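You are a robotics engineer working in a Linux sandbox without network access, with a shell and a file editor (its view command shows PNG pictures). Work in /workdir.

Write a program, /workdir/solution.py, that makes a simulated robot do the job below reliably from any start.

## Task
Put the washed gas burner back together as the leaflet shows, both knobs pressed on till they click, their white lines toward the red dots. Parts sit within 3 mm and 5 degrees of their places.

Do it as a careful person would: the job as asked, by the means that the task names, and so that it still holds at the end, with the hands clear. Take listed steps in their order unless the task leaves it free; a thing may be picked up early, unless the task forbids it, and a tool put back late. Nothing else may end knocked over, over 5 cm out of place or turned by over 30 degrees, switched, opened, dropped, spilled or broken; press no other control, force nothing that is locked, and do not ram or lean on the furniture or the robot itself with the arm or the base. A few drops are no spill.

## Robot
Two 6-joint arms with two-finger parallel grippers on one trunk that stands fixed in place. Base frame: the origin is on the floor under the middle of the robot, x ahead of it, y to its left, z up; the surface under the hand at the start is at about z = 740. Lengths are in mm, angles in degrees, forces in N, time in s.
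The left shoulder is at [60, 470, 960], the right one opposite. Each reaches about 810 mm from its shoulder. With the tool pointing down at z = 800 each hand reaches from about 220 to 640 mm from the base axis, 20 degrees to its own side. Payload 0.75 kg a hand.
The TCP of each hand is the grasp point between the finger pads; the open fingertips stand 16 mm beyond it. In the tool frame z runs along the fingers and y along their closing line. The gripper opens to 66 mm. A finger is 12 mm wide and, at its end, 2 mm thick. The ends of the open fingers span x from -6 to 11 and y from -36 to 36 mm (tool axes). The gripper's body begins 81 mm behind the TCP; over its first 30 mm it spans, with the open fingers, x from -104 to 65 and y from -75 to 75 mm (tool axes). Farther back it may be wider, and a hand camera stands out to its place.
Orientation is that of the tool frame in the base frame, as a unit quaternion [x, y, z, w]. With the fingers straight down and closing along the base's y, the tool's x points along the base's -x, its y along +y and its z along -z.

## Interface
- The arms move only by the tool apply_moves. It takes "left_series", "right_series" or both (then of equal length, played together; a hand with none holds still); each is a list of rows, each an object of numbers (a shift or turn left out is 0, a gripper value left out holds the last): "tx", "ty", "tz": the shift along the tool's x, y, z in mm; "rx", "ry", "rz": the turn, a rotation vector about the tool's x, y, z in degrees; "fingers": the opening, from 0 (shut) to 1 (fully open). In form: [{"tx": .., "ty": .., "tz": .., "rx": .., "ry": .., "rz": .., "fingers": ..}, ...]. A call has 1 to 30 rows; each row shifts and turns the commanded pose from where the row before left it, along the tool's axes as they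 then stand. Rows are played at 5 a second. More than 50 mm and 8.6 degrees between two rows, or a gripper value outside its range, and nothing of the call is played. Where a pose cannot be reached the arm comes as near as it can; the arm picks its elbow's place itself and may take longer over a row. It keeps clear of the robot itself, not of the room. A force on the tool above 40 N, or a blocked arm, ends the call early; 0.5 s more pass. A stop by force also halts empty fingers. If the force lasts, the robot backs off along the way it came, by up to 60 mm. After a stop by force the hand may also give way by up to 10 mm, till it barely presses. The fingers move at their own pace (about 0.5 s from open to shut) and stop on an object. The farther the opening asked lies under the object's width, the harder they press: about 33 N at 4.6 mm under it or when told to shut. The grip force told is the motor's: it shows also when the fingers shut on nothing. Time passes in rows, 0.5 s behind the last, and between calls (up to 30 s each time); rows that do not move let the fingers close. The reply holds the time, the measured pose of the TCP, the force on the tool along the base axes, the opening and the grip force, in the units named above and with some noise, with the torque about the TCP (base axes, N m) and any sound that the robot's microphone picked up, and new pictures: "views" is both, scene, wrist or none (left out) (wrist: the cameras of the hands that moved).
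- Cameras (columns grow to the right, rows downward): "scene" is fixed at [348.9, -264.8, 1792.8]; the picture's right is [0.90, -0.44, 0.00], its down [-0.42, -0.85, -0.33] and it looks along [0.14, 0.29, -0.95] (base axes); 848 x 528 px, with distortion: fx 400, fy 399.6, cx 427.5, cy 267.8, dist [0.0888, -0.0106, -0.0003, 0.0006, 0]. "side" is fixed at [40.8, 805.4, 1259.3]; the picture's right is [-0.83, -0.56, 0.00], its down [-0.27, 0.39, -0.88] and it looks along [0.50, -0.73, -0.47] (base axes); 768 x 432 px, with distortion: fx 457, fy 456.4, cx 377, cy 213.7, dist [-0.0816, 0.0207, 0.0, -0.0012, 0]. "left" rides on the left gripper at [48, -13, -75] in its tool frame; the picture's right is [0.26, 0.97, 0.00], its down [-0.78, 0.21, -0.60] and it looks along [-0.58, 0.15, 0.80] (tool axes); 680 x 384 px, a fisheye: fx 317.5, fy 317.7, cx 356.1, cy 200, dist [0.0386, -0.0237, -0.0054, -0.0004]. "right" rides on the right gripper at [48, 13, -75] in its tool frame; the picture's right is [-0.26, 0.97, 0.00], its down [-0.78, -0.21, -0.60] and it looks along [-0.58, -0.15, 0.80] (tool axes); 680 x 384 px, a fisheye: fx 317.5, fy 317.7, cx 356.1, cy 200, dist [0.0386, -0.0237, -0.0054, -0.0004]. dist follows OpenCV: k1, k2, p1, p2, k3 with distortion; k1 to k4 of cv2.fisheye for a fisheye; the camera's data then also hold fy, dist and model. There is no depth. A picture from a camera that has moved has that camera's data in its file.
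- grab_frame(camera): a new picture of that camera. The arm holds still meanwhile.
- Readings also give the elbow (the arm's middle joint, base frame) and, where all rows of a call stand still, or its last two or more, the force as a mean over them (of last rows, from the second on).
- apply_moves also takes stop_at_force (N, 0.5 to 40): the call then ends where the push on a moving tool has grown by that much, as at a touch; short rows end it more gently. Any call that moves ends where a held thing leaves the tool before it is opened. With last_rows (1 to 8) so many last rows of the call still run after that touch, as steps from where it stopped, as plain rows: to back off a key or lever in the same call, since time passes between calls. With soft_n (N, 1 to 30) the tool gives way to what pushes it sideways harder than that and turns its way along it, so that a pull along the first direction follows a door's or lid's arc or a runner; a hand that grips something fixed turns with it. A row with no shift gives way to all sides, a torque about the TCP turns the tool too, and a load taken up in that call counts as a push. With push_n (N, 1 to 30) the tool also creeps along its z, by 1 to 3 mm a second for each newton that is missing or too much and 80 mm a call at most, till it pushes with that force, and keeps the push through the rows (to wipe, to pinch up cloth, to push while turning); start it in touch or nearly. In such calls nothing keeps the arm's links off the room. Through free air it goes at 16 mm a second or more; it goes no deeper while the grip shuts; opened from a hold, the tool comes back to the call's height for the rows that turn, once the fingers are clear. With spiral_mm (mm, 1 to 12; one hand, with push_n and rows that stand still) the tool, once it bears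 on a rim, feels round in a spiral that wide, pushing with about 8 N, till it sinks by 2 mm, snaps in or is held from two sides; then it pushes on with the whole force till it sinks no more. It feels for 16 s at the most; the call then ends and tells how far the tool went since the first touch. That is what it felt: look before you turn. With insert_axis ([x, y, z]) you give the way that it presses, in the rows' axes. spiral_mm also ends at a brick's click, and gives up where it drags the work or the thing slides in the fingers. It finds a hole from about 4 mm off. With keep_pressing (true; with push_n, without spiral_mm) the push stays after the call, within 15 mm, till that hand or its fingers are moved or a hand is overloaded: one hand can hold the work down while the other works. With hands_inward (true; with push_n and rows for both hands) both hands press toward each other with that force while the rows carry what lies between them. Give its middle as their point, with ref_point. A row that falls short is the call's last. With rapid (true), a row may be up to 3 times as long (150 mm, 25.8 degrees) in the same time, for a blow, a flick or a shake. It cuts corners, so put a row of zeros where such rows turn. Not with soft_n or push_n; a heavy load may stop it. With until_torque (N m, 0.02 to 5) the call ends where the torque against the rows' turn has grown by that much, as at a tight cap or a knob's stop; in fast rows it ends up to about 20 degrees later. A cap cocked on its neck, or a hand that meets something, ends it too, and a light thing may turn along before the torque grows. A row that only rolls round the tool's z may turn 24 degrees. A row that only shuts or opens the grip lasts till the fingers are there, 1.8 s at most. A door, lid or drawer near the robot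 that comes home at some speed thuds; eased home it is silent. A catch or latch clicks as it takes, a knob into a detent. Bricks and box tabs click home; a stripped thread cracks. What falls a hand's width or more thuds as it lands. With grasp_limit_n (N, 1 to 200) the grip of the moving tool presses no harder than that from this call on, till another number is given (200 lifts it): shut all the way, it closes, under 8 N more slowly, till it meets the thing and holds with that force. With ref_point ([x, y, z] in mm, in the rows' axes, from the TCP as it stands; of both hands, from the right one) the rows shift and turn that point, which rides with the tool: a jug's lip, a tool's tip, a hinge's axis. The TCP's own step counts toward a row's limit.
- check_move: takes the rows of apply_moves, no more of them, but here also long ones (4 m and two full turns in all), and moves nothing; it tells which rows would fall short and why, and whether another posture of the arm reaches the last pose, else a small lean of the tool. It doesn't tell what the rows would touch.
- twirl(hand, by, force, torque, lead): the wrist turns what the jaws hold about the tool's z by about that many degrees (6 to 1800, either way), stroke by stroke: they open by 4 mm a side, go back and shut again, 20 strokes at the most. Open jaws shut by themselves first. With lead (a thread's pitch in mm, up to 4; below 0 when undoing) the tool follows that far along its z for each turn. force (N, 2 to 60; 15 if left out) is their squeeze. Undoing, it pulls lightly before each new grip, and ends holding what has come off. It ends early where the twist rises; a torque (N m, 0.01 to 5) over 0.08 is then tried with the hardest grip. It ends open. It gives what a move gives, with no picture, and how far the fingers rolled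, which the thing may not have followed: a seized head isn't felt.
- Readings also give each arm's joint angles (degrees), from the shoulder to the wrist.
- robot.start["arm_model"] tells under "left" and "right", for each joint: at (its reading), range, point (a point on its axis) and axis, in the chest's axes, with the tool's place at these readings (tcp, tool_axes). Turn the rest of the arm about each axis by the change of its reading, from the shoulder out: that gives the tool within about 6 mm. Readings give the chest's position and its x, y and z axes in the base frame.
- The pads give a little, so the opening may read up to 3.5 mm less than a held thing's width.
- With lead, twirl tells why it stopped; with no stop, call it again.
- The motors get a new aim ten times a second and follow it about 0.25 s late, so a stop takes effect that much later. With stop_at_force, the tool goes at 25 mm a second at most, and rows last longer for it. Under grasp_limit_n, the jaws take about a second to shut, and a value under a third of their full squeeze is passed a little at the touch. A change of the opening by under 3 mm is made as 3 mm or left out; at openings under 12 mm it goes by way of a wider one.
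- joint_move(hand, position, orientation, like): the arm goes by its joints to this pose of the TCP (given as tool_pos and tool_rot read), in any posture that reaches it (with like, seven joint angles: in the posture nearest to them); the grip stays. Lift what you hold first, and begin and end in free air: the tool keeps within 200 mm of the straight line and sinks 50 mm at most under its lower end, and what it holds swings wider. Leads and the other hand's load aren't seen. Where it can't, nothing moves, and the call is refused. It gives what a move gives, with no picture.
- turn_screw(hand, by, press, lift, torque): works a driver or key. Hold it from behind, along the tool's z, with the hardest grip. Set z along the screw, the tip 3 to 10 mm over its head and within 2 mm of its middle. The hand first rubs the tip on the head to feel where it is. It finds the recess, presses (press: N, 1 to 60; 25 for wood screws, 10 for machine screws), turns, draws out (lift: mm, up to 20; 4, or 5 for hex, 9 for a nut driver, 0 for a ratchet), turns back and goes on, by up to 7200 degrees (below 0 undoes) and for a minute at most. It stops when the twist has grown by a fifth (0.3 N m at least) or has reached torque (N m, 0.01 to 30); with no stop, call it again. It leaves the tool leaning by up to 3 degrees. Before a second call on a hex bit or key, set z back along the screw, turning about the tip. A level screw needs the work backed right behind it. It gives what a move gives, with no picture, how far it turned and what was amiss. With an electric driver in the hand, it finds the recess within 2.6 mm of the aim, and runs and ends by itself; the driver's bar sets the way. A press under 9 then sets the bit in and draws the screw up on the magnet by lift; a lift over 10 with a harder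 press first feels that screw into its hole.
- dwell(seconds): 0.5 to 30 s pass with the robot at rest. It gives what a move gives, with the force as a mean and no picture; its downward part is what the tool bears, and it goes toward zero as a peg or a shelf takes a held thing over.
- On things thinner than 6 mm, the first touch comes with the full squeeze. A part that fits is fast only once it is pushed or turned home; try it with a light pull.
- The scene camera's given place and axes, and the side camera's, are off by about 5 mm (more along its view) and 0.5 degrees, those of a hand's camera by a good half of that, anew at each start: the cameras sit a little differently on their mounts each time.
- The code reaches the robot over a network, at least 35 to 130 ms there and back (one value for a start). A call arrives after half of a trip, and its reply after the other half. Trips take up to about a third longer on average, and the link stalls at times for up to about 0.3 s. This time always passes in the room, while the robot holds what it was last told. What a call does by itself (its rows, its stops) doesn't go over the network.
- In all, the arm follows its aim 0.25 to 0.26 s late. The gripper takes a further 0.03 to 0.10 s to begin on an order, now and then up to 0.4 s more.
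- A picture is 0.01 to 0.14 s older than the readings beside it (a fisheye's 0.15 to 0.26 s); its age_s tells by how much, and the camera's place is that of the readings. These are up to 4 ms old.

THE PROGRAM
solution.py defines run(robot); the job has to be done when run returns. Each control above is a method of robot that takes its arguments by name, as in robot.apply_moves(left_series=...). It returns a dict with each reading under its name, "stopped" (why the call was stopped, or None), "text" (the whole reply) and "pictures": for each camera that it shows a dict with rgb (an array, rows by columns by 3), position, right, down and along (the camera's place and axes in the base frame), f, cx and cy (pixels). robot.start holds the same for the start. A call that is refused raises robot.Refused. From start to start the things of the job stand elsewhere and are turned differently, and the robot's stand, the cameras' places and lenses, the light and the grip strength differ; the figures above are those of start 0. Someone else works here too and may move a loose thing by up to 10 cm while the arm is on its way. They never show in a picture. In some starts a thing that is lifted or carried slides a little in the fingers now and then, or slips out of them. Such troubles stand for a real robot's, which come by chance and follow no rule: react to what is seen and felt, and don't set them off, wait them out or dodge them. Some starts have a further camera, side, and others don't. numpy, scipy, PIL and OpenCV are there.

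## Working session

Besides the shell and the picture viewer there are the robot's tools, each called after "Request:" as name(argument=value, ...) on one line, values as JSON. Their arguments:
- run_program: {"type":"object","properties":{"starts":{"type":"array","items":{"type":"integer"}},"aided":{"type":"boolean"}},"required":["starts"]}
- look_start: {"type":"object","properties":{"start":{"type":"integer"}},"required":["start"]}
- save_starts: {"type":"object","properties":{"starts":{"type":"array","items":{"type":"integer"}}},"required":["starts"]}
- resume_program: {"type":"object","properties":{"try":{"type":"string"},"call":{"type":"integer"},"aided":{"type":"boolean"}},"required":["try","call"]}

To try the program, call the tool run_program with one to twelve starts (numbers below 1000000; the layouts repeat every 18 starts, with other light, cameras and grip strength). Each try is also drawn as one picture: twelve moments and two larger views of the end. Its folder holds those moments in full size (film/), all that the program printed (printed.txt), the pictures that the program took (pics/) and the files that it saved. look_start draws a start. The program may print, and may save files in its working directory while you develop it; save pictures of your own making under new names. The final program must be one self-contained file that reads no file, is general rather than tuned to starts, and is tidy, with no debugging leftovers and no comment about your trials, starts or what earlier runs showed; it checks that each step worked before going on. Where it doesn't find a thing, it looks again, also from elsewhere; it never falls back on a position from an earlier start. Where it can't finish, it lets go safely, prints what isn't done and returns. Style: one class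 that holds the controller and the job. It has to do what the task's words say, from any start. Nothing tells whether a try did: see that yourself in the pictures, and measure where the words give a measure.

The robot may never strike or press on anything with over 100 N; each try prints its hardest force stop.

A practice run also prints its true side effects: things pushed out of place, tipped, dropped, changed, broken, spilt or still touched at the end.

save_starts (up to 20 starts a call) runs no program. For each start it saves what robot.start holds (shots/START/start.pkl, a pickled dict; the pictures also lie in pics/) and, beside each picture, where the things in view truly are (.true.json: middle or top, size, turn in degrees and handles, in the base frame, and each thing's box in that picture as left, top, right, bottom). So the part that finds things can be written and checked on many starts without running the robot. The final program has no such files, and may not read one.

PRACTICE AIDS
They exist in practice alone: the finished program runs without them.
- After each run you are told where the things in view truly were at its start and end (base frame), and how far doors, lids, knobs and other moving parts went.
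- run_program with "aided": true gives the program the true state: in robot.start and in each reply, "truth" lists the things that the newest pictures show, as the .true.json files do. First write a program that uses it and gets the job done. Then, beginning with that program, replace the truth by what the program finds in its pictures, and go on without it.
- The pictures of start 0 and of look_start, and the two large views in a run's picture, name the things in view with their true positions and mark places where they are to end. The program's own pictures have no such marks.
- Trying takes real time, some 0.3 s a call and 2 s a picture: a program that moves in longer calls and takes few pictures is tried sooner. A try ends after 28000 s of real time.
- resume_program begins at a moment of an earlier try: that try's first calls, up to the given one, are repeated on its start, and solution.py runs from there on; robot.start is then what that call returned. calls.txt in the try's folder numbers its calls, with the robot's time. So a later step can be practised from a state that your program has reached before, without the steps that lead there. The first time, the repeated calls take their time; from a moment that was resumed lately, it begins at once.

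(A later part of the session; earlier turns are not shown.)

```bash
cd /workdir; sed -n 1,500p src/d_job.py
```

```text
# -------------------------------------------------------------------------------------------- job

ROW = ('tx', 'ty', 'tz', 'rx', 'ry', 'rz')
FULL_OPENING = 66.0
DOWN = np.array([0, 0, -1.0])
STRIDE = 3.0           # one step of a slow approach
HOVER = 16             # the gap under a part at the last look before it goes in
REGRASP = 4.0          # what one more grasp costs in a plan
SLANTS = [(0.45, 0.55, 0.7), (0.1, 0.75, 0.65), (0.7, 0.3, 0.65)]   # ways to look at a part
MEETING = shift(380, 0, 1070)   # where a part goes from hand to hand
WORK_WIDTH = 560       # things farther than this to the base's side are someone else's
STANDOFF = 80          # how far from their grasps the hands start and end that
SIDES = {'left': 1, 'right': -1}
PARKED = {'left': shift(290, 620, 1010) @ pointing(30, 0),
          'right': shift(290, -620, 1010) @ pointing(-30, 0)}

# What is calibrated: for each arm six joint offsets and the twist of its camera, then the base.
ARM_SIGMAS = [1, 1, 1, 3, 3, 3, 2.5, 2.5, 4, 0.35, 0.35, 0.35]
BASE_SIGMAS = [25, 25, 0.7, 5]
VIEW_SIGMAS = [0.3, 0.3, 0.3, 0.08, 0.08, 0.08]   # what is left unexplained in each picture

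BODY_POINTS = cloud(BASE_BODY + GAS_INLET, 10)
BASE_POINTS = np.vstack([cloud(BASE, 5), BODY_POINTS[BODY_POINTS[:, 2] > -45]])
RIM_POINTS, HOLDER_POINTS = cloud(TRAY_RIM, 4), cloud(HOLDER)
LEAFLET_POINTS, STAND_POINTS = cloud(LEAFLET, 20), cloud(ROBOT_STAND, 20)

# The leaflet's order: each kind of part with its seat in the base's axes.
STEPS = [(BOWL, np.eye(4)), *((TUBE, at) for at in NOZZLES), (HEAD, shift(0, 0, 12)),
         (RING, shift(0, 0, 47.3)), (CROWN, shift(0, 0, 47.3)), (CAP, shift(0, 0, 66)),
         *((PRONG, at) for at in SOCKETS), *((KNOB, at) for at in SPINDLES)]

# Each kind, how many there are, and the tray (left or right) about which they are sought first.
STOCK = [(BOWL, 1, 0), (HEAD, 1, 0), (TUBE, 2, 0), (KNOB, 2, 0),
         (PRONG, 4, 1), (RING, 1, 1), (CROWN, 1, 1), (CAP, 1, 1)]


class Setback(Exception):
    """A step did not work out."""


class BurnerJob:
    """Calibrates both arms on the burner's base, then fits the parts one by one."""

    def __init__(self, robot):
        self.robot = robot
        self.arms = [self._new_arm(index, name) for index, name in enumerate(SIDES)]
        self.pass_tables, self.clicked, self.done = {}, False, 0
        self._forget()

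    def _new_arm(self, index, name):
        start, first = self.robot.start, 12 * index
        arm = Record(index=index, name=name, joint_slots=np.s_[first:first + 6],
                     camera_slots=np.s_[first + 6:first + 12], bias=np.zeros(6), held=None,
                     adrift=False)
        self._read(arm, start)
        arm.command = arm.joints
        arm.mount = between(forward(name, arm.joints), camera_pose(start['pictures'][name]))
        return arm

    def _forget(self):
        """Starts over with no calibration and nothing found."""
        self.state = np.r_[np.zeros(24), 500, 0, PLATE, 0]
        self.cov = np.diag(np.array(2 * ARM_SIGMAS + BASE_SIGMAS, float) ** 2)
        self.prior, self.views, self.scene_fix = None, [], np.eye(4)
        self.trays, self.leaflet, self.parts = [], None, []

    # ---------------------------------------------------------------------------------- the robot

    @staticmethod
    def _read(arm, reply):
        """Takes over the readings; the joint angles are sharpened by the tool's finer one."""
        arm.angles = list(reply[arm.name + '_joint angles'])
        joints = np.delete(arm.angles, 2) * JOINT_SIGNS[arm.name]
        rates = jacobian(arm.name, joints)
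        miss = reply[arm.name + '_tool_pos'] - forward(arm.name, joints)[:3, 3]
        arm.joints = joints + rates.T @ np.linalg.solve(rates @ rates.T + 6 * np.eye(3), miss)
        arm.opening = reply[arm.name + '_opening']
        arm.push = reply[arm.name + '_contact_force'][2]

    def _tool(self, arm, joints=None):
        joints = arm.joints if joints is None else joints
        return forward(arm.name, joints + self.state[arm.joint_slots])

    def _joints(self, arm, tool):
        return backward(arm.name, tool) - self.state[arm.joint_slots]

    def _mount(self, arm):
        return arm.mount @ twist(self.state[arm.camera_slots])

    def _miss(self, arm, goal, point):
        """How far a point that rides with the tool is from where the tool's goal puts it."""
        return (goal - self._tool(arm))[:3] @ np.r_[point, 1]

    def _play(self, arm, commands, opening=None, rest=1):
        """Sends the arm through these joint commands and minds what it holds."""
        path = [arm.command]
        for command in commands:
            step = untwist(between(*forward(arm.name, np.array([path[-1], command]))))
            pieces = int(max(np.linalg.norm(step[:3]) / 46, np.linalg.norm(step[3:]) / 8)) + 1
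            path += list(np.linspace(path[-1], command, pieces + 1)[1:])
        poses = forward(arm.name, np.array(path + [path[-1]] * rest))
        rows = [dict(zip(ROW, step)) for step in untwist(between(poses[:-1], poses[1:])).tolist()]
        if opening is not None:
            rows[len(commands) // 3]['fingers'] = float(np.clip(opening / FULL_OPENING, 0, 1))
        for first in range(0, len(rows), 30):
            try:
                reply = self.robot.apply_moves(**{arm.name + '_series': rows[first:first + 30]})
            except self.robot.Refused as refusal:
                arm.command, arm.adrift = arm.joints, True
                raise Setback(f'a move of the {arm.name} arm was refused ({refusal})') from None
            self._read(arm, reply)
            self.clicked |= 'snap' in reply['text']
            halted = reply['stopped'] or 'out of reach' in reply['text']
            arm.command, arm.adrift = arm.joints if halted else path[-1], arm.adrift or halted
            self._mind_load(arm, reply)
            if halted:
                short = untwist(between(forward(arm.name, arm.joints), poses[-1]))
                if reply['stopped'] or (np.abs(short) > (25, 25, 25, 6, 6, 6)).any():
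                    raise Setback(f'the {arm.name} arm was halted ({reply["stopped"] or "reach"})')
                break

    def _mind_load(self, arm, reply):
        part = arm.held
        if part:
            part.pose = self._tool(arm) @ part.grip
            if arm.opening < 0.4 * part.hold.width or 'left the tool' in (reply['stopped'] or ''):
                arm.held, part.dropped, part.known = None, True, False
                part.pose = self._grounded(part.kind, part.pose)
                raise Setback(f'the {part.kind.name} slipped out of the hand')

    def _follow(self, arm, path, opening=None):
        """Moves along a path of joint angles, each command led ahead by the joint's lag.

        What is left of the lag at the end goes into the arm's bias for the next moves.
        """
        path = np.vstack([arm.joints, path])
        steps = untwist(between(*(forward(arm.name, ends) for ends in (path[:-1], path[1:]))))
        length = np.r_[0, np.cumsum(np.maximum(np.linalg.norm(steps[:, :3], axis=1) / 36,
                                               np.linalg.norm(steps[:, 3:], axis=1) / 7) + 1e-9)]
        eased = 1 - np.cos(np.linspace(0, np.pi, int(1.57 * length[-1] + 0.8) + 2))
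        path = np.array([np.interp(eased / 2 * length[-1], length, q) for q in path.T]).T
        sags, plays = lags(arm.name, path)
        lead, way, turned_at, commands = arm.command - path[0] - sags[0], np.zeros(6), path[0], []
        for k in range(1, len(path)):
            ahead = path[min(k + 2, len(path) - 1)] - path[k - 1]
            turning = (np.abs(ahead) > 0.025) & (np.sign(ahead) != way)
            turned_at = np.where(turning, path[k - 1], turned_at)
            way = np.where(turning, np.sign(ahead), way)
            lead = np.where(way, arm.bias + way * plays[k], lead)
            commands += [path[n] + sags[n] + lead for n in range(k - (k == 1), k + 1)]
        self._play(arm, commands, opening)
        say('   move', arm.name, len(commands), 'miss', (self._tool(arm) - self._tool(arm, path[-1]))[:3, 3], 'dq', arm.joints - path[-1], 'mid', arm.bias)  #D
        if arm.adrift:
            self._command(arm, commands[-1])
        else:
            slid = (arm.joints - turned_at) * way > 0.3
            arm.bias = arm.bias + 0.4 * slid * np.clip(path[-1] - arm.joints, -0.6, 0.6)

    def _command(self, arm, joints):
        """Sets the command outright, which makes it known exactly again."""
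        goal = forward(arm.name, joints)
        spin = Rotation.from_matrix(goal[:3, :3]).as_quat()
        try:
            reply = self.robot.joint_move(hand=arm.name, position=goal[:3, 3].tolist(),
                                          orientation=spin.tolist(), like=arm.angles)
        except self.robot.Refused:
            return
        self._read(arm, reply)
        arm.command, arm.adrift = arm.joints if reply['stopped'] else joints, False
        self._mind_load(arm, reply)

    def _straight(self, arm, start, goal):
        """Joint angles along the straight way between two tool poses."""
        step = untwist(between(start, goal))
        return self._joints(arm, start @ twist(np.linspace(0, 1, 9)[1:, None] * step))

    def _move(self, arm, goal):
        self._follow(arm, self._straight(arm, self._tool(arm), goal))

    def _creep(self, arm, goal, point, way, force=lambda ahead: 7):
        """Moves a point that rides with the tool along a line to its goal, in corrected steps.

        It ends at a click, or where something holds it back with the force that is allowed at
        that distance from the goal. Returns the way that the point took.
        """
        tool, misses, stalled = self._tool(arm), [self._miss(arm, goal, point)], 0.0
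        sag, play = lags(arm.name, arm.joints)
        pace = self._joints(arm, shift(STRIDE * way) @ tool) - arm.joints
        sense = np.sign(pace) * (np.abs(pace) > 0.04) * (0, 1, 1, 0, 0, 0)
        loose = sense * (arm.joints + sag + arm.bias - arm.command) + 0.75 * play
        command, self.clicked = arm.command + sense * np.maximum(loose, 0), False
        for _ in range(50):
            ahead = misses[-1] @ way
            if self.clicked or ahead < 0.9:
                break
            stride = np.clip(ahead, 1.5, STRIDE)
            step = stride * way + 0.45 * (misses[-1] - ahead * way) * (stalled < 6)
            command = backward(arm.name, shift(step) @ forward(arm.name, command))
            self._play(arm, [command], rest=0)
            misses.append(self._miss(arm, goal, point))
            stalled = max(stalled + stride - 1.5 * (ahead - misses[-1] @ way), 0)
            say('   creep', -misses[-1], 'stalled', float(stalled), 'push', arm.push)  #D
            limit = force(misses[-1] @ way)
            if stalled > 6 + 1.5 * limit or stalled > 2 and arm.push > limit:
                break
        return -np.array(misses)

    def _raised(self, arm, tool, height):
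        """The tool pose lifted to a height, and drawn in as far as its reach then asks."""
        lifted = shift(0, 0, max(height - tool[2, 3], 0)) @ tool
        wrist = lifted[:3, 3] - HAND_LENGTH * lifted[:3, 2] - SHOULDERS[arm.name]
        excess = np.hypot(*wrist[:2]) - np.sqrt(max(597 ** 2 - wrist[2] ** 2, 0))
        return shift(*-unit(wrist[:2]) * max(excess, 0), 0) @ lifted

    def _travel(self, arm, goal, opening=None):
        """Goes up, across and down to a tool pose, high enough to clear everything."""
        start, points = self._tool(arm), self._obstacles(arm.held)
        load = arm.held and (arm.held.grip, arm.held.kind.low, arm.held.kind.high)
        wide = max(arm.opening, opening or 0)
        best = None
        for lift in (0, 25, 50, 80, 120, 170):
            height = max(start[2, 3], goal[2, 3]) + lift
            up, over = self._raised(arm, start, height), self._raised(arm, goal, height)
            across = np.linspace(self._joints(arm, up), self._joints(arm, over), 24)
            tools = self._tool(arm, across)
            gap = np.minimum(clearance(tools, points, 0, wide, load), self._headroom(tools, wide))
            if best is None or gap.min() > best + 3:
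                best = gap.min()
                path = [self._straight(arm, start, up), across, self._straight(arm, over, goal)]
            if best > 25:
                break
        self._follow(arm, np.clip(np.vstack(path), LOWEST_JOINTS - 4, HIGHEST_JOINTS + 2), opening)

    def _park(self, *arms):
        """Takes the arms out of the way."""
        for arm in arms:
            goal = PARKED[arm.name]
            if np.linalg.norm((forward(arm.name, arm.joints) - goal)[:3, 3]) > 40:
                arm.adrift = arm.adrift or not arm.held
                self._travel(arm, self._tool(arm, backward(arm.name, goal)),
                             None if arm.held else FULL_OPENING)

    def _other(self, arm):
        return self.arms[1 - arm.index]

    def _holder(self, part):
        return next((arm for arm in self.arms if arm.held is part), None)

    # ----------------------------------------------------------------------------------- the room

    @property
    def base(self):
        return shift(self.state[24:27]) @ turn('z', self.state[27])

    @property
    def holders(self):
        return [part.home for part in self.parts if part.kind is PRONG]

    def _floor(self, points):
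        """The height of what lies under each point: the plate, a tray or the table."""
        heights = np.full(points.shape[:-1], TABLE)
        for pose, mesh, top in [*((tray, TRAY[0], TRAY_FLOOR) for tray in self.trays),
                                (self.base, BASE_BODY[0], PLATE)]:
            own = apply(np.linalg.inv(pose), points)[..., :2]
            inside = (own > mesh.points.min(0)[:2]) & (own < mesh.points.max(0)[:2])
            heights[inside.all(-1)] = top
        return heights + self.state[26] - PLATE

    def _grounded(self, kind, pose):
        """The pose moved up or down till the part rests on what lies under it."""
        points = apply(pose, kind.skin.data)
        return shift(0, 0, self._floor(points.mean(0)[None])[0] - points[:, 2].min()) @ pose

    def _headroom(self, tools, opening):
        """How far the hand stays above the floor; the fingertips may come 8 mm closer."""
        corners = apply(tools, hand_corners(opening))
        heights = corners[..., 2] - self._floor(corners)
        heights[:, -4:] += 8 * (heights[:, -4:] > 0.8)
        return heights.min(1)

    def _obstacles(self, part=None, pose=None):
        """Points on all that is in the way but the part and, at a pose, what seats it there."""
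        others = [other for other in self.parts if other is not part]
        seats = np.vstack([apply(self.base, BASE_POINTS),
                           *(apply(holder, HOLDER_POINTS) for holder in self.holders),
                           *(apply(other.pose, other.kind.points) for other in others
                             if other.seat is not None)])
        if pose is not None:
            gaps, _ = part.kind.skin.query(apply(np.linalg.inv(pose), seats), distance_upper_bound=6)
            seats = seats[gaps > 5]
        clouds = [STAND_POINTS, seats, *(apply(tray, RIM_POINTS) for tray in self.trays),
                  *(apply(other.pose, other.kind.points) for other in others if other.seat is None)]
        if self.leaflet is not None:
            clouds.append(apply(self.leaflet, LEAFLET_POINTS))
        return np.vstack(clouds)

    def _screens(self, thing=None):
        """The shapes that may hide a thing, or the base if no thing is named."""
        screens = [(part.kind.shape[:1], part.pose) for part in self.parts
                   if part is not thing and part.known]
        if thing is not None:
            screens += [(BASE_BODY + BASE[:5], self.base), *((HOLDER, at) for at in self.holders)]
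        return screens

    # ------------------------------------------------------------------------------------ looking

    def _look(self, arm):
        shot = self.robot.grab_frame(camera=arm.name)['pictures'][arm.name]
        picture = develop(shot, self._tool(arm) @ self._mount(arm))
        mask_fingers(picture, self._mount(arm), arm.opening)
        picture.arm, picture.joints = arm, arm.joints
        return picture

    def _overview(self):
        self._park(*self.arms)
        shot = self.robot.grab_frame(camera='scene')['pictures']['scene']
        return develop(shot, self.scene_fix @ camera_pose(shot))

    def _viewpoints(self, arm, target, distance, margin=22, aim=0):
        """Tool poses from which the hand's camera faces a point, and how awkward each is."""
        turns = np.array([pointing(yaw, lean) for yaw in range(0, 360, 20)
                          for lean in (-35, -20, -5, 10, 25, 40)])
        sights = (turns @ self._mount(arm) @ turn('x', aim))[:, :3]
        tools = shift(target - distance * sights[..., 2] - sights[..., 3]) @ turns
        costs = strain(self._joints(arm, tools))
        gaps = np.minimum(clearance(tools, self._obstacles(), 0, FULL_OPENING),
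                          self._headroom(tools, FULL_OPENING))
        return tools, np.where(gaps > margin, costs, np.inf)

    def _look_at(self, part, pose, sight):
        """A picture of a part at a pose, by the hand that best looks along a way in its axes."""
        pose = pose @ shift(part.kind.middle)
        distance = 160 + 0.6 * (part.kind.high - part.kind.low).max()
        choices = []
        for arm in self.arms:
            tools, costs = self._viewpoints(arm, pose[:3, 3], distance, aim=18)
            sights = (between(pose, tools) @ self._mount(arm) @ turn('x', 18))[:, :3, 2]
            costs += 4 * np.linalg.norm(np.abs(sights) - sight, axis=1)
            costs += np.abs(self._joints(arm, tools) - arm.joints)[:, 5] / 150
            costs += np.linalg.norm(pose[:3, 3] - SHOULDERS[arm.name]) / 50
            choices.append((np.inf if arm.held else costs.min(), arm, tools[costs.argmin()]))
        cost, arm, tool = min(choices, key=lambda choice: choice[0])
        if cost == np.inf:
            return None
        self._park(self._other(arm))
        self._travel(arm, tool, FULL_OPENING)
        return self._look(arm)

    def _base_views(self, arm, joints):
        """The base's pose in a camera's axes, and how it changes with the calibrated values."""
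        states = self.state + 1e-3 * np.vstack([np.zeros(28), np.eye(28)])
        cameras = (forward(arm.name, joints + states[:, arm.joint_slots]) @ arm.mount
                   @ twist(states[:, arm.camera_slots]))
        views = between(cameras, shift(states[:, 24:27]) @ turn('z', states[:, 27]))
        return views[0], untwist(between(views[0], views[1:])).T / 1e-3

    def _measure_base(self, picture, search=0):
        """Measures the base in a hand's picture and refines the calibration with it.

        Returns the base's pose as this picture shows it, or None where it does not show it.
        """
        view, rates = self._base_views(picture.arm, picture.joints)
        noise = spread(VIEW_SIGMAS, np.linalg.inv(view))
        cov, start, screens = rates @ self.cov @ rates.T + noise, None, self._screens()
        if search:
            stances = shift(0, 0, self.state[26]) @ turn('z', self.state[27] + np.arange(-9, 10, 3))
            places = scan(picture, BASE, stances, self.state[24:26], (search, search), 4, 1)
            if not places:
                return None
            start = match_marks(picture, BASE, self.base, cov, places[0][1], screens)
        result = fit(picture, BASE, self.base, cov, start, screens, (3, 2, 1.5))
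        say('base', picture.arm.name, result.quality, result.count, untwist(between(self.base, result.pose)))  #D
        if result.quality < 0.5 or result.count < (120 if search else 25):
            return None
        soften = np.linalg.inv(np.eye(6) + result.info @ noise)
        seen = between(picture.pose, result.pose)
        self.views.append(Record(arm=picture.arm, joints=picture.joints, seen=seen,
                                 info=soften @ result.info, pull=soften @ result.pull))
        self._adjust()
        picture.pose = self._tool(picture.arm, picture.joints) @ self._mount(picture.arm)
        return picture.pose @ seen

    def _adjust(self):
        """Solves for the calibration that best explains all views of the base."""
        first, weight = self.prior
        for _ in range(3):
            info, pull = weight.copy(), weight @ (first - self.state)
            for view in self.views:
                expected, rates = self._base_views(view.arm, view.joints)
                info += rates.T @ view.info @ rates
                pull += rates.T @ (view.info @ untwist(between(expected, view.seen)) + view.pull)
            step = np.linalg.solve(info, pull)
            self.state = self.state + step
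            if np.abs(step).max() < 0.3:
                break
        self.cov = np.linalg.inv(info)

    def _calibrate(self, arm):
        """Looks at the base from well-spread orientations of the hand."""
        self._park(self._other(arm))
        used, good = [], 0
        for attempt in range(14):
            target = apply(self.base, np.array([(-55., 0, 0)]))[0]
            distance = (200, 250)[attempt % 2] if good else 270
            tools, costs = self._viewpoints(arm, target, distance, 25 if good > 1 else 45)
            if used:
                apart = [np.linalg.norm(untwist(between(tool, tools))[:, 3:], axis=1) for tool in used]
                costs -= np.minimum(np.min(apart, 0), 90) / 15
            if costs.min() < np.inf:
                used.append(tools[costs.argmin()])
                with suppress(Setback):
                    self._travel(arm, used[-1], FULL_OPENING)
                    good += self._measure_base(self._look(arm), 70 if good < 4 else 0) is not None
            if good == 7:
                return
        raise Setback(f'the {arm.name} camera does not find the base')

    def _adopt(self, part, result, picture):
        """Takes over a fit. A round part keeps its spin, unless it is a knob and shows its line."""
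        spin = 0 if part.kind is PRONG else -heading(between(part.pose, result.pose))
        part.pose, part.cov = result.pose @ turn('z', spin), result.cov
        if part.kind is KNOB:
            spin = read_line(picture, part.pose, self._screens(part))
            part.pose, part.line_seen = part.pose @ turn('z', spin or 0), spin is not None

    def _measure(self, part, picture):
        """Refines a resting part's pose with a picture. Returns how well it shows there, or 0."""
        cov = part.cov + spread([1.5, 1.5, 0.5, 0.2, 0.2, 1], level_axes(part.kind, part.pose))
        result = hunt(picture, part.kind.shape, part.pose, cov, self._screens(part))
        say('measure', part.kind.name, result.quality, result.count, result.pose[:3, 3], heading(result.pose), float(tilt(result.pose)), (result.pose - part.pose)[:3, 3])  #D
        if result.quality < 0.5 or result.count < 20:
            return 0
        self._adopt(part, result, picture)
        if part.kind is KNOB and tilt(part.pose) < 30 and not part.line_seen:
            return 0
        return result.quality

    def _measure_held(self, arm, picture):
        """Measures how the part sits in the hand; it is taken to have slid only where it shows."""
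        part, tool = arm.held, self._tool(arm)
        kind, screens = part.kind, self._screens(part)
        pad, sway = np.linalg.inv(part.grip) @ PAD, 6 if kind in (BOWL, RING) else 1.5
        part.pose, part.cov = tool @ part.grip, spread([1, 0.7, 1, sway / 2, 1.5, sway / 2], pad)
        best = steady = fit(picture, kind.shape, part.pose, part.cov, None, screens)
        for scale in (1, 2.5):
            cov = spread([2 * scale, 0.8, 2 * scale, sway, 6 * scale, sway], pad)
            cov += spread([0, 0, 3 * scale, 0, 0, 0], np.linalg.inv(part.pose))
            slid = hunt(picture, kind.shape, part.pose, cov, screens)
            if slid.quality > best.quality + 0.1 * scale and slid.count > 0.6 * best.count:
                best = slid
            if best.quality > 0.65:
                break
        say('held', steady.quality, best.quality, best.count, untwist(between(part.pose, best.pose)), 'opening', arm.opening)  #D
        if best.quality > 0.5 and best.count > 20:
            self._adopt(part, best, picture)
            part.grip = between(tool, part.pose)
            row = part.grasp // len(kind.spins)
            likeness = (part.grip @ kind.grasps[row])[:, :3, :3].trace(0, 1, 2)
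            part.grasp = row * len(kind.spins) + likeness.argmax()

    def _measure_placed(self, part, seat, picture):
        """Measures a part that was let go on its seat. Returns whether the picture shows it."""
        kind = part.kind
        self._measure_base(picture)
        place, screens = self.base @ seat, self._screens(part)
        if kind is not PRONG:
            place = place @ turn('z', heading(between(place, part.pose)))
        play = spread([0.8, 0.8, 0.6, 1.5, 2.5, 1] if kind is PRONG else [1, 1, 0.7, 1, 1, 1])
        part.pose, part.cov = place @ shift(0, 0, 3), spread([4, 4, 5, 5, 5, 5])
        best = steady = hunt(picture, kind.shape, place, play, screens)
        astray = hunt(picture, kind.shape, part.pose, part.cov, screens)
        if astray.quality > best.quality + 0.15 and astray.count > 0.6 * best.count:
            best = astray
        say('placed', kind.name, steady.quality, best.quality, best.count, untwist(between(place, best.pose)))  #D
        shown = best.quality > 0.55 and best.count > 20
        if shown:
            self._adopt(part, best, picture)
        return shown

    def _sits(self, part, seat, slack=3.5):
        """Whether the part, as last measured, is on its seat; one that is cocked stands proud."""
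        off, points = between(self.base @ seat, part.pose), part.kind.points
        rise = (apply(off, points) - points)[:, 2].max()
        say('sits', float(rise), off[:3, 3], float(tilt(off)), heading(off))  #D
        return (rise < slack and np.hypot(*off[:2, 3]) < 6 and tilt(off) < 2.5 + slack
                and (part.kind not in KEYED or abs(heading(off)) < 1 + slack)
                and (part.kind is not KNOB or part.line_seen and part.clicked))

    def _confirm(self, part, seat, picture=None):
        """Whether a part that was let go sits; where a picture leaves doubt, it looks again."""
        views = (self._look_at(part, self.base @ seat, sight) for sight in SLANTS)
        for picture in filter(None, chain([picture], views)):
            if self._measure_placed(part, seat, picture) and self._sits(part, seat):
                part.seat = seat
                return True
        return False

    # ------------------------------------------------------------------------------------ finding

    def _find_base(self, picture):
```

```bash
cd /workdir; sed -n 500,1000p src/d_job.py; cat src/e_run.py
```

```text
    def _find_base(self, picture):
        stances = shift(0, 0, PLATE) @ turn('z', np.arange(-20, 21, 5))
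        _, pose = scan(picture, BASE, stances, (500, 0), (220, 280), 4, 1)[0]
        pose = fit(picture, BASE, pose, spread([5, 5, 0.01, 0.01, 0.01, 4]), reaches=(3, 2, 1.5)).pose
        self.state[24:] = *pose[:3, 3], heading(pose)
        self.prior = self.state.copy(), np.linalg.inv(self.cov)

    def _find_fixtures(self, picture):
        x, y = self.state[24:26]
        stances = shift(0, 0, TABLE) @ turn('z', np.arange(-15, 16, 3))
        self.trays = []
        for side in (1, -1):
            _, pose = scan(picture, TRAY, stances, (x - 20, y + side * 310), (130, 120), 5, 1)[0]
            self.trays.append(fit(picture, TRAY, pose, spread([8, 8, 0.1, 0.1, 0.1, 2]),
                                  others=[(BASE_BODY, self.base)]).pose)
        stances = shift(0, 0, TABLE + 2) @ turn('z', np.arange(-24, 25, 3))
        merit, pose = scan(picture, LEAFLET, stances, (x + 230, y), (80, 200), 8, 1)[0]
        self.leaflet = pose if merit > 0.4 else shift(x + 190, y, TABLE)

    def _sightings(self, part, picture, centre, extent, count):
        """Likely poses of a part within a rectangle, best first; known things are passed over."""
        kind, places = part.kind, []
        for level in (TRAY_FLOOR, PLATE)[:1 + part.dropped]:
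            for stances in [kind.upright, *kind.fallen * part.dropped]:
                shape = kind.marks if stances is kind.upright else kind.shape
                found = scan(picture, shape, shift(0, 0, level) @ stances, centre, extent, 3, 9)
                places += [(merit, level, pose) for merit, pose in found]
        poses = [self._grounded(kind, pose)
                 for _, level, pose in sorted(places, key=lambda place: -place[0])
                 if abs(self._floor(middle(kind, pose)[None])[0] - level) < 10
                 and self._vacant(part, pose)]
        return poses[:count]

    def _vacant(self, part, pose):
        """Whether a part could be at a pose, as nothing else is known to be there."""
        taken = [(apply(self.base, GAS_INLET[0].points).mean(0), 45),
                 *((middle(other.kind, other.pose), 15)
                   for other in self.parts if other is not part and other.known)]
        spot = middle(part.kind, pose)
        return (abs(spot[1] - self.state[25]) < WORK_WIDTH
                and all(np.linalg.norm((spot - at)[:2]) > room for at, room in taken))

    def _survey(self, picture):
        """Takes a first guess at each part's place from the scene camera."""
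        for kind, count, tray in STOCK:
            centre = self.trays[tray][:2, 3] + (50, 0)
            for _ in range(count):
                part = Record(kind=kind, seat=None, known=True, dropped=False, touched=False,
                              inspected=False, clicked=False, line_seen=False,
                              spurned=np.zeros((2, kind.grasps.size // 16)))
                poses = self._sightings(part, picture, centre, (230, 200), 1)
                self._suppose(part, poses[0] if poses else self.trays[tray])
                part.home = part.pose
                self.parts.append(part)

    @staticmethod
    def _suppose(part, pose, propped=False):
        """Gives a part a rough pose. A prong in its holder hangs a little to its arm's side."""
        sigmas = [5, 5, 0.7, 0.3, 0.3, 8]
        if propped:
            pose, sigmas = shift(0, 0, 5) @ pose, [5, 5, 6, 10, 10, 10]
        elif part.kind is PRONG and tilt(pose) < 1:
            pose, sigmas = pose @ shift(0, 0, 0.4) @ turn('y', -2.3), [5, 5, 0.7, 1, 1, 8]
        elif part.kind is CAP or tilt(pose) > 1:
            sigmas = [5, 5, 0.7, 2, 2, 8]
        part.pose, part.cov = pose, spread(sigmas, level_axes(part.kind, pose))

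    def _seek(self, part, pictures, centre, extent):
        """Gives a part the pose about a place that the pictures bear out best, if there is one."""
        best, part.known = (0.68, part.pose, part.cov), False
        poses = [pose for picture in pictures
                 for pose in self._sightings(part, picture, centre, (extent, extent), 5)]
        for pose, propped in product(poses + [part.pose] * part.dropped, range(1 + part.dropped)):
            self._suppose(part, pose, propped)
            score = np.mean([self._measure(part, picture) for picture in pictures])
            score -= 0.08 * propped + 0.03 * (tilt(pose) > 1)
            if score > best[0] and self._vacant(part, part.pose):
                best, part.known = (score, part.pose, part.cov), True
        _, part.pose, part.cov = best
        say('sought', part.kind.name, part.known, best[0], middle(part.kind, part.pose), part.pose[:3, 2])  #D

    def _take_stock(self, picture, centre, wanted):
        """Measures the tray and the loose parts about a place, and seeks those that have gone."""
        nearest = int(np.argmin([np.linalg.norm(tray[:2, 3] - centre) for tray in self.trays]))
        for sigma in (10, 45):
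            cov = spread([sigma, sigma, 0.3, 0.1, 0.1, 1.5])
            result = hunt(picture, TRAY, self.trays[nearest], cov, self._screens(TRAY))
            say('tray', result.quality, result.count, (result.pose - self.trays[nearest])[:2, 3])  #D
            if result.quality > 0.6 + sigma / 200 and result.count > 70:
                self.trays[nearest] = result.pose
                break
        near = [part for part in self.parts if part.seat is None and part is not wanted
                and np.linalg.norm(part.pose[:2, 3] - centre) < 110]
        near = [wanted, *(part for part in near if self._in_view(part, picture))]
        for part in near:
            part.known = (part.known or not part.dropped) and self._measure(part, picture) > 0
        for part in near:
            if not part.known:
                part.dropped |= wanted.dropped
                self._seek(part, [picture], centre, 130)
            part.inspected |= part.known
            if part.known and not part.touched and tilt(part.pose) < 8:
                standing = shift(part.pose[:3, 3]) @ turn('z', heading(part.pose))
                part.home = self._grounded(part.kind, standing)

    def _in_view(self, part, picture):
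        """Whether the picture would show enough of a part at its pose to measure it."""
        points = outline(picture, part.kind.shape, part.pose, 3, self._screens(part)).points
        uv = project(picture, apply(between(picture.pose, part.pose), points))
        return pixel(picture.free, uv).sum() > 28

    def _places(self, part):
        """Where to look for a part: where it was, where the scene camera suggests, then all over."""
        yield part.pose
        centre = self.state[24:26]
        for _ in range(2):
            yield from self._sightings(part, self._overview(), centre, (300, WORK_WIDTH), 3)
            part.dropped = True
        for y, x in product((150, 300, 450, 0, -150, -300, -450), (340, 500, 660)):
            yield self._grounded(part.kind, shift(x, centre[1] + y, 0))

    def _locate(self, part):
        """Finds a part with a hand's camera, and measures it and what stands around it.

        How a dropped part lies is settled by a second look, from aslant.
        """
        kind = part.kind
        for pose in self._places(part):
            for _ in range(2):
                sight = SLANTS[0] if kind is PRONG and tilt(pose) < 20 else np.abs(pose[2, :3])
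                picture, centre = self._look_at(part, pose, sight), middle(kind, pose)[:2]
                if picture is None:
                    break
                self._take_stock(picture, centre, part)
                if not part.known:
                    break
                pose, found = part.pose, middle(kind, part.pose)[:2]
                if np.linalg.norm(found - centre) < 45:
                    if part.dropped:
                        pictures = filter(None, [picture, self._look_at(part, pose, SLANTS[0])])
                        self._seek(part, list(pictures), found, 24)
                    if part.known:
                        part.dropped = False
                        return
        raise Setback(f'the {kind.name} is nowhere to be seen')

    # ----------------------------------------------------------------------------------- planning

    def _handling(self, part, grasps, pose, lift, graze=0):
        """For each arm, the cost of each grasp of a part at a pose from which it is lifted.

        At a high cost the hand may graze its surroundings so deeply.
        """
        kind, points = part.kind, self._obstacles(part, pose)
        points = points[np.linalg.norm(points - pose[:3, 3], axis=1) < 280]
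        tools = pose @ grasps
        backs = shift([[(0, 0, -hold.approach)] for hold in kind.holds])
        stages = np.array([tools, tools @ backs, shift(0, 0, lift) @ tools])
        costs = np.array([strain(self._joints(arm, stages)).max(0) for arm in self.arms])
        costs += (tilt(tools @ OVER) / 50) ** 2
        for row, hold in enumerate(kind.holds):
            headroom = self._headroom(tools[row], hold.opening) + 3
            costs[:, row, headroom < 0.5] = np.inf
            which = costs[:, row].min(0) < np.inf
            if which.any():
                gaps = np.min([clearance(stage[row, which], points, hold.width, hold.opening)
                               for stage in stages] + [headroom[which]], 0)
                crowding = 4 * ramp(gaps, 16, 2.5) ** 2 + 10 * np.maximum(2.5 - gaps, 0)
                costs[:, row, which] += np.where(gaps > 0.5 - graze, crowding, np.inf)
        return costs

    def _station(self, part, pose, lift=HOVER):
        """What it costs each arm with each grasp to bring a part to a pose, and to take it again.

        A round part may arrive at any spin, so a held one gets the spin that suits its hand.
        """
        kind, grasps, arm = part.kind, part.kind.grasps.copy(), self._holder(part)
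        if arm:
            row, column = divmod(part.grasp, len(kind.spins))
            grasps[row] = kind.spins @ np.linalg.inv(part.grip @ kind.spins[column])
        taking = putting = self._handling(part, grasps, pose, lift)
        if kind not in KEYED:
            putting = np.broadcast_to(taking.min(2, keepdims=True), taking.shape)
            if arm:
                pose = pose @ kind.spins[taking[arm.index, row].argmin()] @ kind.spins[column].T
        return Record(pose=pose, taking=taking.reshape(2, -1), putting=putting.reshape(2, -1))

    def _rests(self, part):
        """The stations at which a part can be set down, on the emptiest spot of each tray."""
        kind, around = part.kind, cKDTree(self._obstacles(part)[:, :2])
        grid = np.array(list(product(range(-120, 121, 15), range(-90, 91, 15), [0])))
        stances = [] if kind is PRONG else list(turn('z', range(0, 360 if kind is KNOB else 1, 45)))
        if kind in (TUBE, PRONG):
            stances += [stance for fallen in kind.fallen for stance in fallen[::2]]
        poses = [part.home] if kind is PRONG else []
        for tray in self.trays:
            gaps = around.query(apply(tray, grid)[:, :2])[0] - (kind.high - kind.low).max() / 2
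            best = np.argmax(np.minimum(gaps, 55) - np.linalg.norm(grid, axis=1) / 8)
            if gaps[best] > 5:
                spot = tray @ shift(grid[best])
                poses += [self._grounded(kind, spot @ stance) for stance in stances]
        return [self._station(part, pose) for pose in poses]

    @staticmethod
    def _standoff(arm, tools, back=STANDOFF):
        return shift(0, SIDES[arm.name] * 60, 0) @ tools @ shift(0, 0, -back)

    def _pass_table(self, kind):
        """For each left and right grasp, the cost of holding a part with both, and its pose then."""
        if kind.name not in self.pass_tables:
            grasps = kind.grasps.reshape(-1, 4, 4)
            poses = np.tile(MEETING, (1500, 1, 1))
            poses[:, :3, :3] = Rotation.random(len(poses), random_state=0).as_matrix()
            poses = poses @ shift(-kind.middle)
            left, right = (np.array([self._meeting_strain(arm, poses @ grasp) for grasp in grasps])
                           for arm in self.arms)
            best = np.array([(row + right).argmin(1) for row in left])
            costs = np.take_along_axis(left, best, 1) + np.take_along_axis(right, best.T, 1).T
            gaps = np.zeros(costs.shape)
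            for k, grasp in enumerate(grasps):
                hold = kind.holds[k // len(kind.spins)]
                hand = apply(grasp, hand_points(hold.width + 6))
                others = np.flatnonzero((costs[k] < np.inf) | (costs[:, k] < np.inf))
                rows = others // len(kind.spins)
                for width, opening in {(other.width, other.opening) for other in kind.holds}:
                    some = others[[kind.holds[row].width == width for row in rows]]
                    if len(some):
                        gaps[k, some] = np.min([
                            clearance(grasps[some] @ shift(0, 0, -back), hand, width, opening)
                            for back in (0, 40)], 0)
            gaps = np.minimum(gaps, gaps.T)
            costs += np.where(gaps > 6, 4 * ramp(gaps, 25, 6) ** 2, np.inf)
            self.pass_tables[kind.name] = Record(costs=costs, poses=poses, best=best)
        return self.pass_tables[kind.name]

    def _meeting_strain(self, arm, tools):
        """How awkward it is to hold a part for the other hand; each has to keep to its side."""
        costs = np.full(len(tools), np.inf, np.float32)
        fair = (tools[:, 1, 2] * SIDES[arm.name] < -0.35) & (tools[:, 2, 2] < 0.2)
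        stages = np.array([tools[fair], self._standoff(arm, tools[fair])])
        costs[fair] = strain(self._joints(arm, stages)).max(0) / 2
        return costs

    def _plan(self, part, seat):
        """The next move on the cheapest way to a seat: to pick, put, pass or set down the part."""
        kind, arm = part.kind, self._holder(part)
        tolls, risks = (np.repeat(column, len(kind.spins)) + part.spurned
                        for column in zip(*((hold.toll, hold.risk) for hold in kind.holds)))
        if not arm:
            picking = self._handling(part, kind.grasps, part.pose, 35, 3).reshape(2, -1) + risks
        goal = self._station(part, self.base @ seat, kind.entry + HOVER)
        rests, passing = [], np.full((1, 1), np.inf)
        for effort, bearable in enumerate((9, 9 if kind is PRONG else 35, np.inf)):
            if effort == 1 and kind is not PRONG:
                rests = self._rests(part)
            if effort == 2:
                passing = self._pass_table(kind).costs
            onward = goal.putting + tolls
            for _ in range(4 if rests else 3):
                taking = onward + risks
                passes = np.array([passing + taking[1], passing.T + taking[0]])
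                options = np.array(np.broadcast_arrays(
                    goal.putting + tolls, passes.min(2) + REGRASP,
                    *(rest.putting + (rest.taking + taking).min() + REGRASP for rest in rests)))
                onward = options.min(0)
            cost = onward[arm.index, part.grasp] if arm else (picking + onward).min()
            if cost < bearable:
                break
        else:
            raise Setback(f'no grasp takes the {kind.name} to its place')
        if not arm:
            hand, grasp = np.unravel_index((picking + onward).argmin(), onward.shape)
            return Record(act=self._pick, arm=self.arms[hand], grasp=grasp, cost=cost)
        choice = options[:, arm.index, part.grasp].argmin()
        if choice == 1:
            grasp, table = passes[arm.index, part.grasp].argmin(), self._pass_table(kind)
            pose = table.poses[table.best[(part.grasp, grasp)[::SIDES[arm.name]]]]
            return Record(act=self._pass, arm=self._other(arm), grasp=grasp, pose=pose, cost=cost)
        act, station = (self._set_down, rests[choice - 2]) if choice else (self._put, goal)
        return Record(act=act, arm=arm, grasp=part.grasp, pose=station.pose, cost=cost)

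    def _spurn(self, part, move):
        """Makes the grasp of a move that went wrong, and those like it, dearer in later plans."""
        grasps = part.kind.grasps.reshape(-1, 4, 4)
        apart = untwist(between(grasps[move.grasp], grasps)) / (15, 15, 15, 25, 25, 25)
        part.spurned[move.arm.index] += 4 * np.exp(-np.sum(apart ** 2, 1))

    def _choose(self, kind, seat):
        """The loose part of a kind that is the easiest to bring to a seat."""
        def cost(part):
            try:
                return self._plan(part, seat).cost
            except Setback:
                return np.inf

        loose = [part for part in self.parts if part.kind is kind and part.seat is None]
        loose = [part for part in loose if part.touched] or loose
        return min(loose, key=cost) if len(loose) > 1 else loose[0]

    # ----------------------------------------------------------------------------------- handling

    def _close_on(self, arm, part, grasp):
        """Brings the open fingers from before a part to one of its grasps and shuts them."""
        kind = part.kind
        hold = kind.holds[grasp // len(kind.spins)]
        goal = part.pose @ kind.grasps.reshape(-1, 4, 4)[grasp]
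        self._move(arm, shift(0, 0, 2) @ goal @ shift(0, 0, 10 - hold.approach))
        closed = np.linalg.norm(self._creep(arm, goal, PAD[:3, 3], goal[:3, 2])[-1]) < 4.5
        if closed:
            self._play(arm, [], 0, rest=3)
            closed = max(hold.width - 4.5, 0.4 * hold.width) < arm.opening < hold.width + 2.5
            say('closed', arm.opening, hold.width)  #D
        if not closed:
            self._withdraw(arm, hold, hold.approach)
            raise Setback(f'the fingers did not close on the {kind.name}')
        slip = untwist(between(self._tool(arm), goal)) * (1, 0, 1, 0, 1, 0)
        part.grip = twist(slip) @ between(goal, part.pose)
        part.grasp, part.hold, part.touched, arm.held = grasp, hold, True, part

    def _withdraw(self, arm, hold, distance):
        """Eases off, opens the fingers and draws them straight back."""
        self._play(arm, [arm.joints + lags(arm.name, arm.joints)[0] + arm.bias])
        arm.held = None
        self._play(arm, [], hold.opening, rest=2)
        self._move(arm, self._tool(arm) @ shift(0, 0, -distance))

    def _pick(self, part, move):
        arm, kind = move.arm, part.kind
        row, column = divmod(move.grasp, len(kind.spins))
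        hold, before = kind.holds[row], part.pose
        self._park(self._other(arm))
        goal = part.pose @ kind.grasps[row, column] @ shift(0, 0, -hold.approach)
        self._travel(arm, goal, hold.opening)
        shown = self._measure(part, self._look(arm))
        if not shown or np.linalg.norm((part.pose - before)[:3, 3]) > 6:
            raise Setback(f'the {kind.name} is no longer where it was')
        self._close_on(arm, part, move.grasp)
        start = self._tool(arm)
        if tilt(part.pose) < 20 and (kind is PRONG or part.pose[2, 3] > PLATE - 10):
            self._creep(arm, shift(0, 0, 18) @ start, part.grip[:3, 3], -DOWN)
        self._move(arm, shift(0, 0, 35) @ start)
        self._measure_held(arm, self._look(arm))

    def _pass(self, part, move):
        taker, giver, kind = move.arm, self._other(move.arm), part.kind
        self._travel(giver, move.pose @ np.linalg.inv(part.grip))
        self._measure_held(giver, self._look(giver))
        row, column = divmod(move.grasp, len(kind.spins))
        goal, hold = part.pose @ kind.grasps[row, column], part.hold
        self._travel(taker, self._standoff(taker, goal), kind.holds[row].opening)
        leaver = taker
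        try:
            self._move(taker, goal @ shift(0, 0, -STANDOFF))
            part.pose = self._tool(giver) @ part.grip
            self._close_on(taker, part, move.grasp)
            giver.held, leaver = None, giver
            self._withdraw(giver, hold, STANDOFF)
        finally:
            self._move(leaver, self._standoff(leaver, self._tool(leaver), 10))
            self._park(leaver)
        self._measure_held(taker, self._look(taker))

    def _set_down(self, part, move):
        arm = move.arm
        self._travel(arm, shift(0, 0, HOVER) @ move.pose @ np.linalg.inv(part.grip))
        self._measure_held(arm, self._look(arm))
        goal = shift(DOWN) @ move.pose @ np.linalg.inv(part.grip)
        self._creep(arm, goal, part.grip[:3, 3], DOWN, lambda ahead: 5)
        self._withdraw(arm, part.hold, part.hold.approach)
        self._suppose(part, move.pose)
        self._locate(part)

    def _put(self, part, move):
        """Lowers the part into its seat; where it bears on a rim, lifts it and tries close by."""
        arm, kind, planned = move.arm, part.kind, part.grip
        seat, hover, misses = between(self.base, move.pose), kind.entry + HOVER, []

        def force(ahead):
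            guided = 4 < ahead < kind.guided - kind.release
            return 5.5 if not guided else 30 if kind is KNOB else 10

        self._travel(arm, shift(0, 0, hover) @ move.pose @ np.linalg.inv(part.grip))
        for _ in range(10):
            place = self._sight(arm) @ seat
            if np.linalg.norm(untwist(between(planned, part.grip))[3:]) > 7:
                return
            if kind is KNOB and not part.line_seen:
                raise Setback('the white line of the knob is not seen')
            doubt = 2 * place[:2, :3] @ part.cov[:3, :3] @ place[:2, :3].T + np.eye(2)
            aim = likeliest(doubt * (1 + 0.3 * len(misses)), misses)
            goal = shift(*aim, 0) @ place @ np.linalg.inv(part.grip)
            self._move(arm, shift(0, 0, hover) @ goal)
            track = self._creep(arm, shift(0, 0, kind.release) @ goal, part.grip[:3, 3], DOWN, force)
            height, part.clicked = track[-1, 2] + kind.release, self.clicked
            say('inserted', len(misses), aim, untwist(between(place, part.pose)), self.clicked)  #D
            if part.clicked if kind is KNOB else height < kind.guided:
                self._sight(arm)
                if kind is KNOB or self._sits(part, seat, kind.guided):
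                    self._withdraw(arm, part.hold, part.hold.approach)
                    if self._confirm(part, seat, self._look(arm)):
                        return
                    raise Setback(f'the {kind.name} is not seen on its seat')
            misses.append(aim + track[np.argmax(track[:, 2] < track[-1, 2] + 2), :2])
            self._move(arm, shift(0, 0, hover - height) @ self._tool(arm))
        raise Setback(f'the {kind.name} does not go in')

    def _sight(self, arm):
        """Measures the base and the held part in one picture. Returns the base's pose in it."""
        picture = self._look(arm)
        base = self._measure_base(picture)
        self._measure_held(arm, picture)
        return self.base if base is None else base

    # -------------------------------------------------------------------------------- the whole job

    def _prepare(self):
        """Finds everything from afar, calibrates both arms, then inspects the parts from close by."""
        self._forget()
        picture = self._overview()
        self._find_base(picture)
        self._find_fixtures(picture)
        self._survey(picture)
        seen = self.base
        for arm in self.arms[::-1]:
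            self._calibrate(arm)
        say('state', self.state)  #D
        fix = self.scene_fix = self.base @ np.linalg.inv(seen)
        self.trays, self.leaflet = [fix @ pose for pose in self.trays], fix @ self.leaflet
        for part in self.parts:
            part.pose, part.home = fix @ part.pose, fix @ part.home
        for part in self.parts:
            with suppress(Setback):
                if not part.inspected:
                    self._locate(part)
        checkpoint(self, 'prepared')  #D

    def _fit_part(self, kind, seat):
        """Brings a part of a kind to a seat, and starts afresh after each setback."""
        for attempts_left in range(9, -1, -1):
            part, move = next((arm.held for arm in self.arms if arm.held), None), None
            try:
                if part is None:
                    part = self._choose(kind, seat)
                    self._locate(part)
                    if part.touched and self._sits(part, seat, kind.guided):
                        self._confirm(part, seat)
                for _ in range(14):
                    if part.seat is not None:
                        return
                    move = self._plan(part, seat)
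                    say('MOVE', kind.name, move.act.__name__, move.arm.name, move.cost, move.grasp, tilt(kind.grasps.reshape(-1, 4, 4)[move.grasp] @ turn('x', 180)), 'q', move.arm.joints)  #D
                    move.act(part, move)
                raise Setback(f'the {kind.name} keeps shifting in the hand')
            except Setback as setback:
                say('SETBACK', setback)  #D
                if not attempts_left:
                    raise
                if move is not None:
                    self._spurn(part, move)

    def _assemble(self):
        """Fits the parts in their order, then makes sure that the loose ones on top still sit."""
        for kind, seat in STEPS[self.done:]:
            self._fit_part(kind, seat)
            self.done += 1
            checkpoint(self, self.done - 1)  #D
        for part in self.parts:
            if part.kind in (CAP, PRONG):
                seat, part.seat = part.seat, None
                if not self._confirm(part, seat):
                    self._fit_part(part.kind, seat)

    def _clear_away(self):
        """Sets down whatever is still held, and takes the hands away."""
        for arm in self.arms:
            part = arm.held
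            with suppress(Setback):
                if part:
                    rest = min(self._rests(part), key=lambda at: at.putting[arm.index, part.grasp])
                    self._set_down(part, Record(arm=arm, pose=rest.pose))
        for arm in 2 * self.arms:
            with suppress(Setback):
                self._park(arm)

    def run(self):
        try:
            try:
                self._prepare()
            except Setback:
                self._prepare()
            self._assemble()
            print('The burner is assembled.')
        except Setback as setback:
            left = [part.kind.name for part in self.parts if part.seat is None]
            print(f'Stopped because {setback}. Not fitted: {", ".join(left) or "any part"}.')
        self._clear_away()
def run(robot):
    BurnerJob(robot).run()
```

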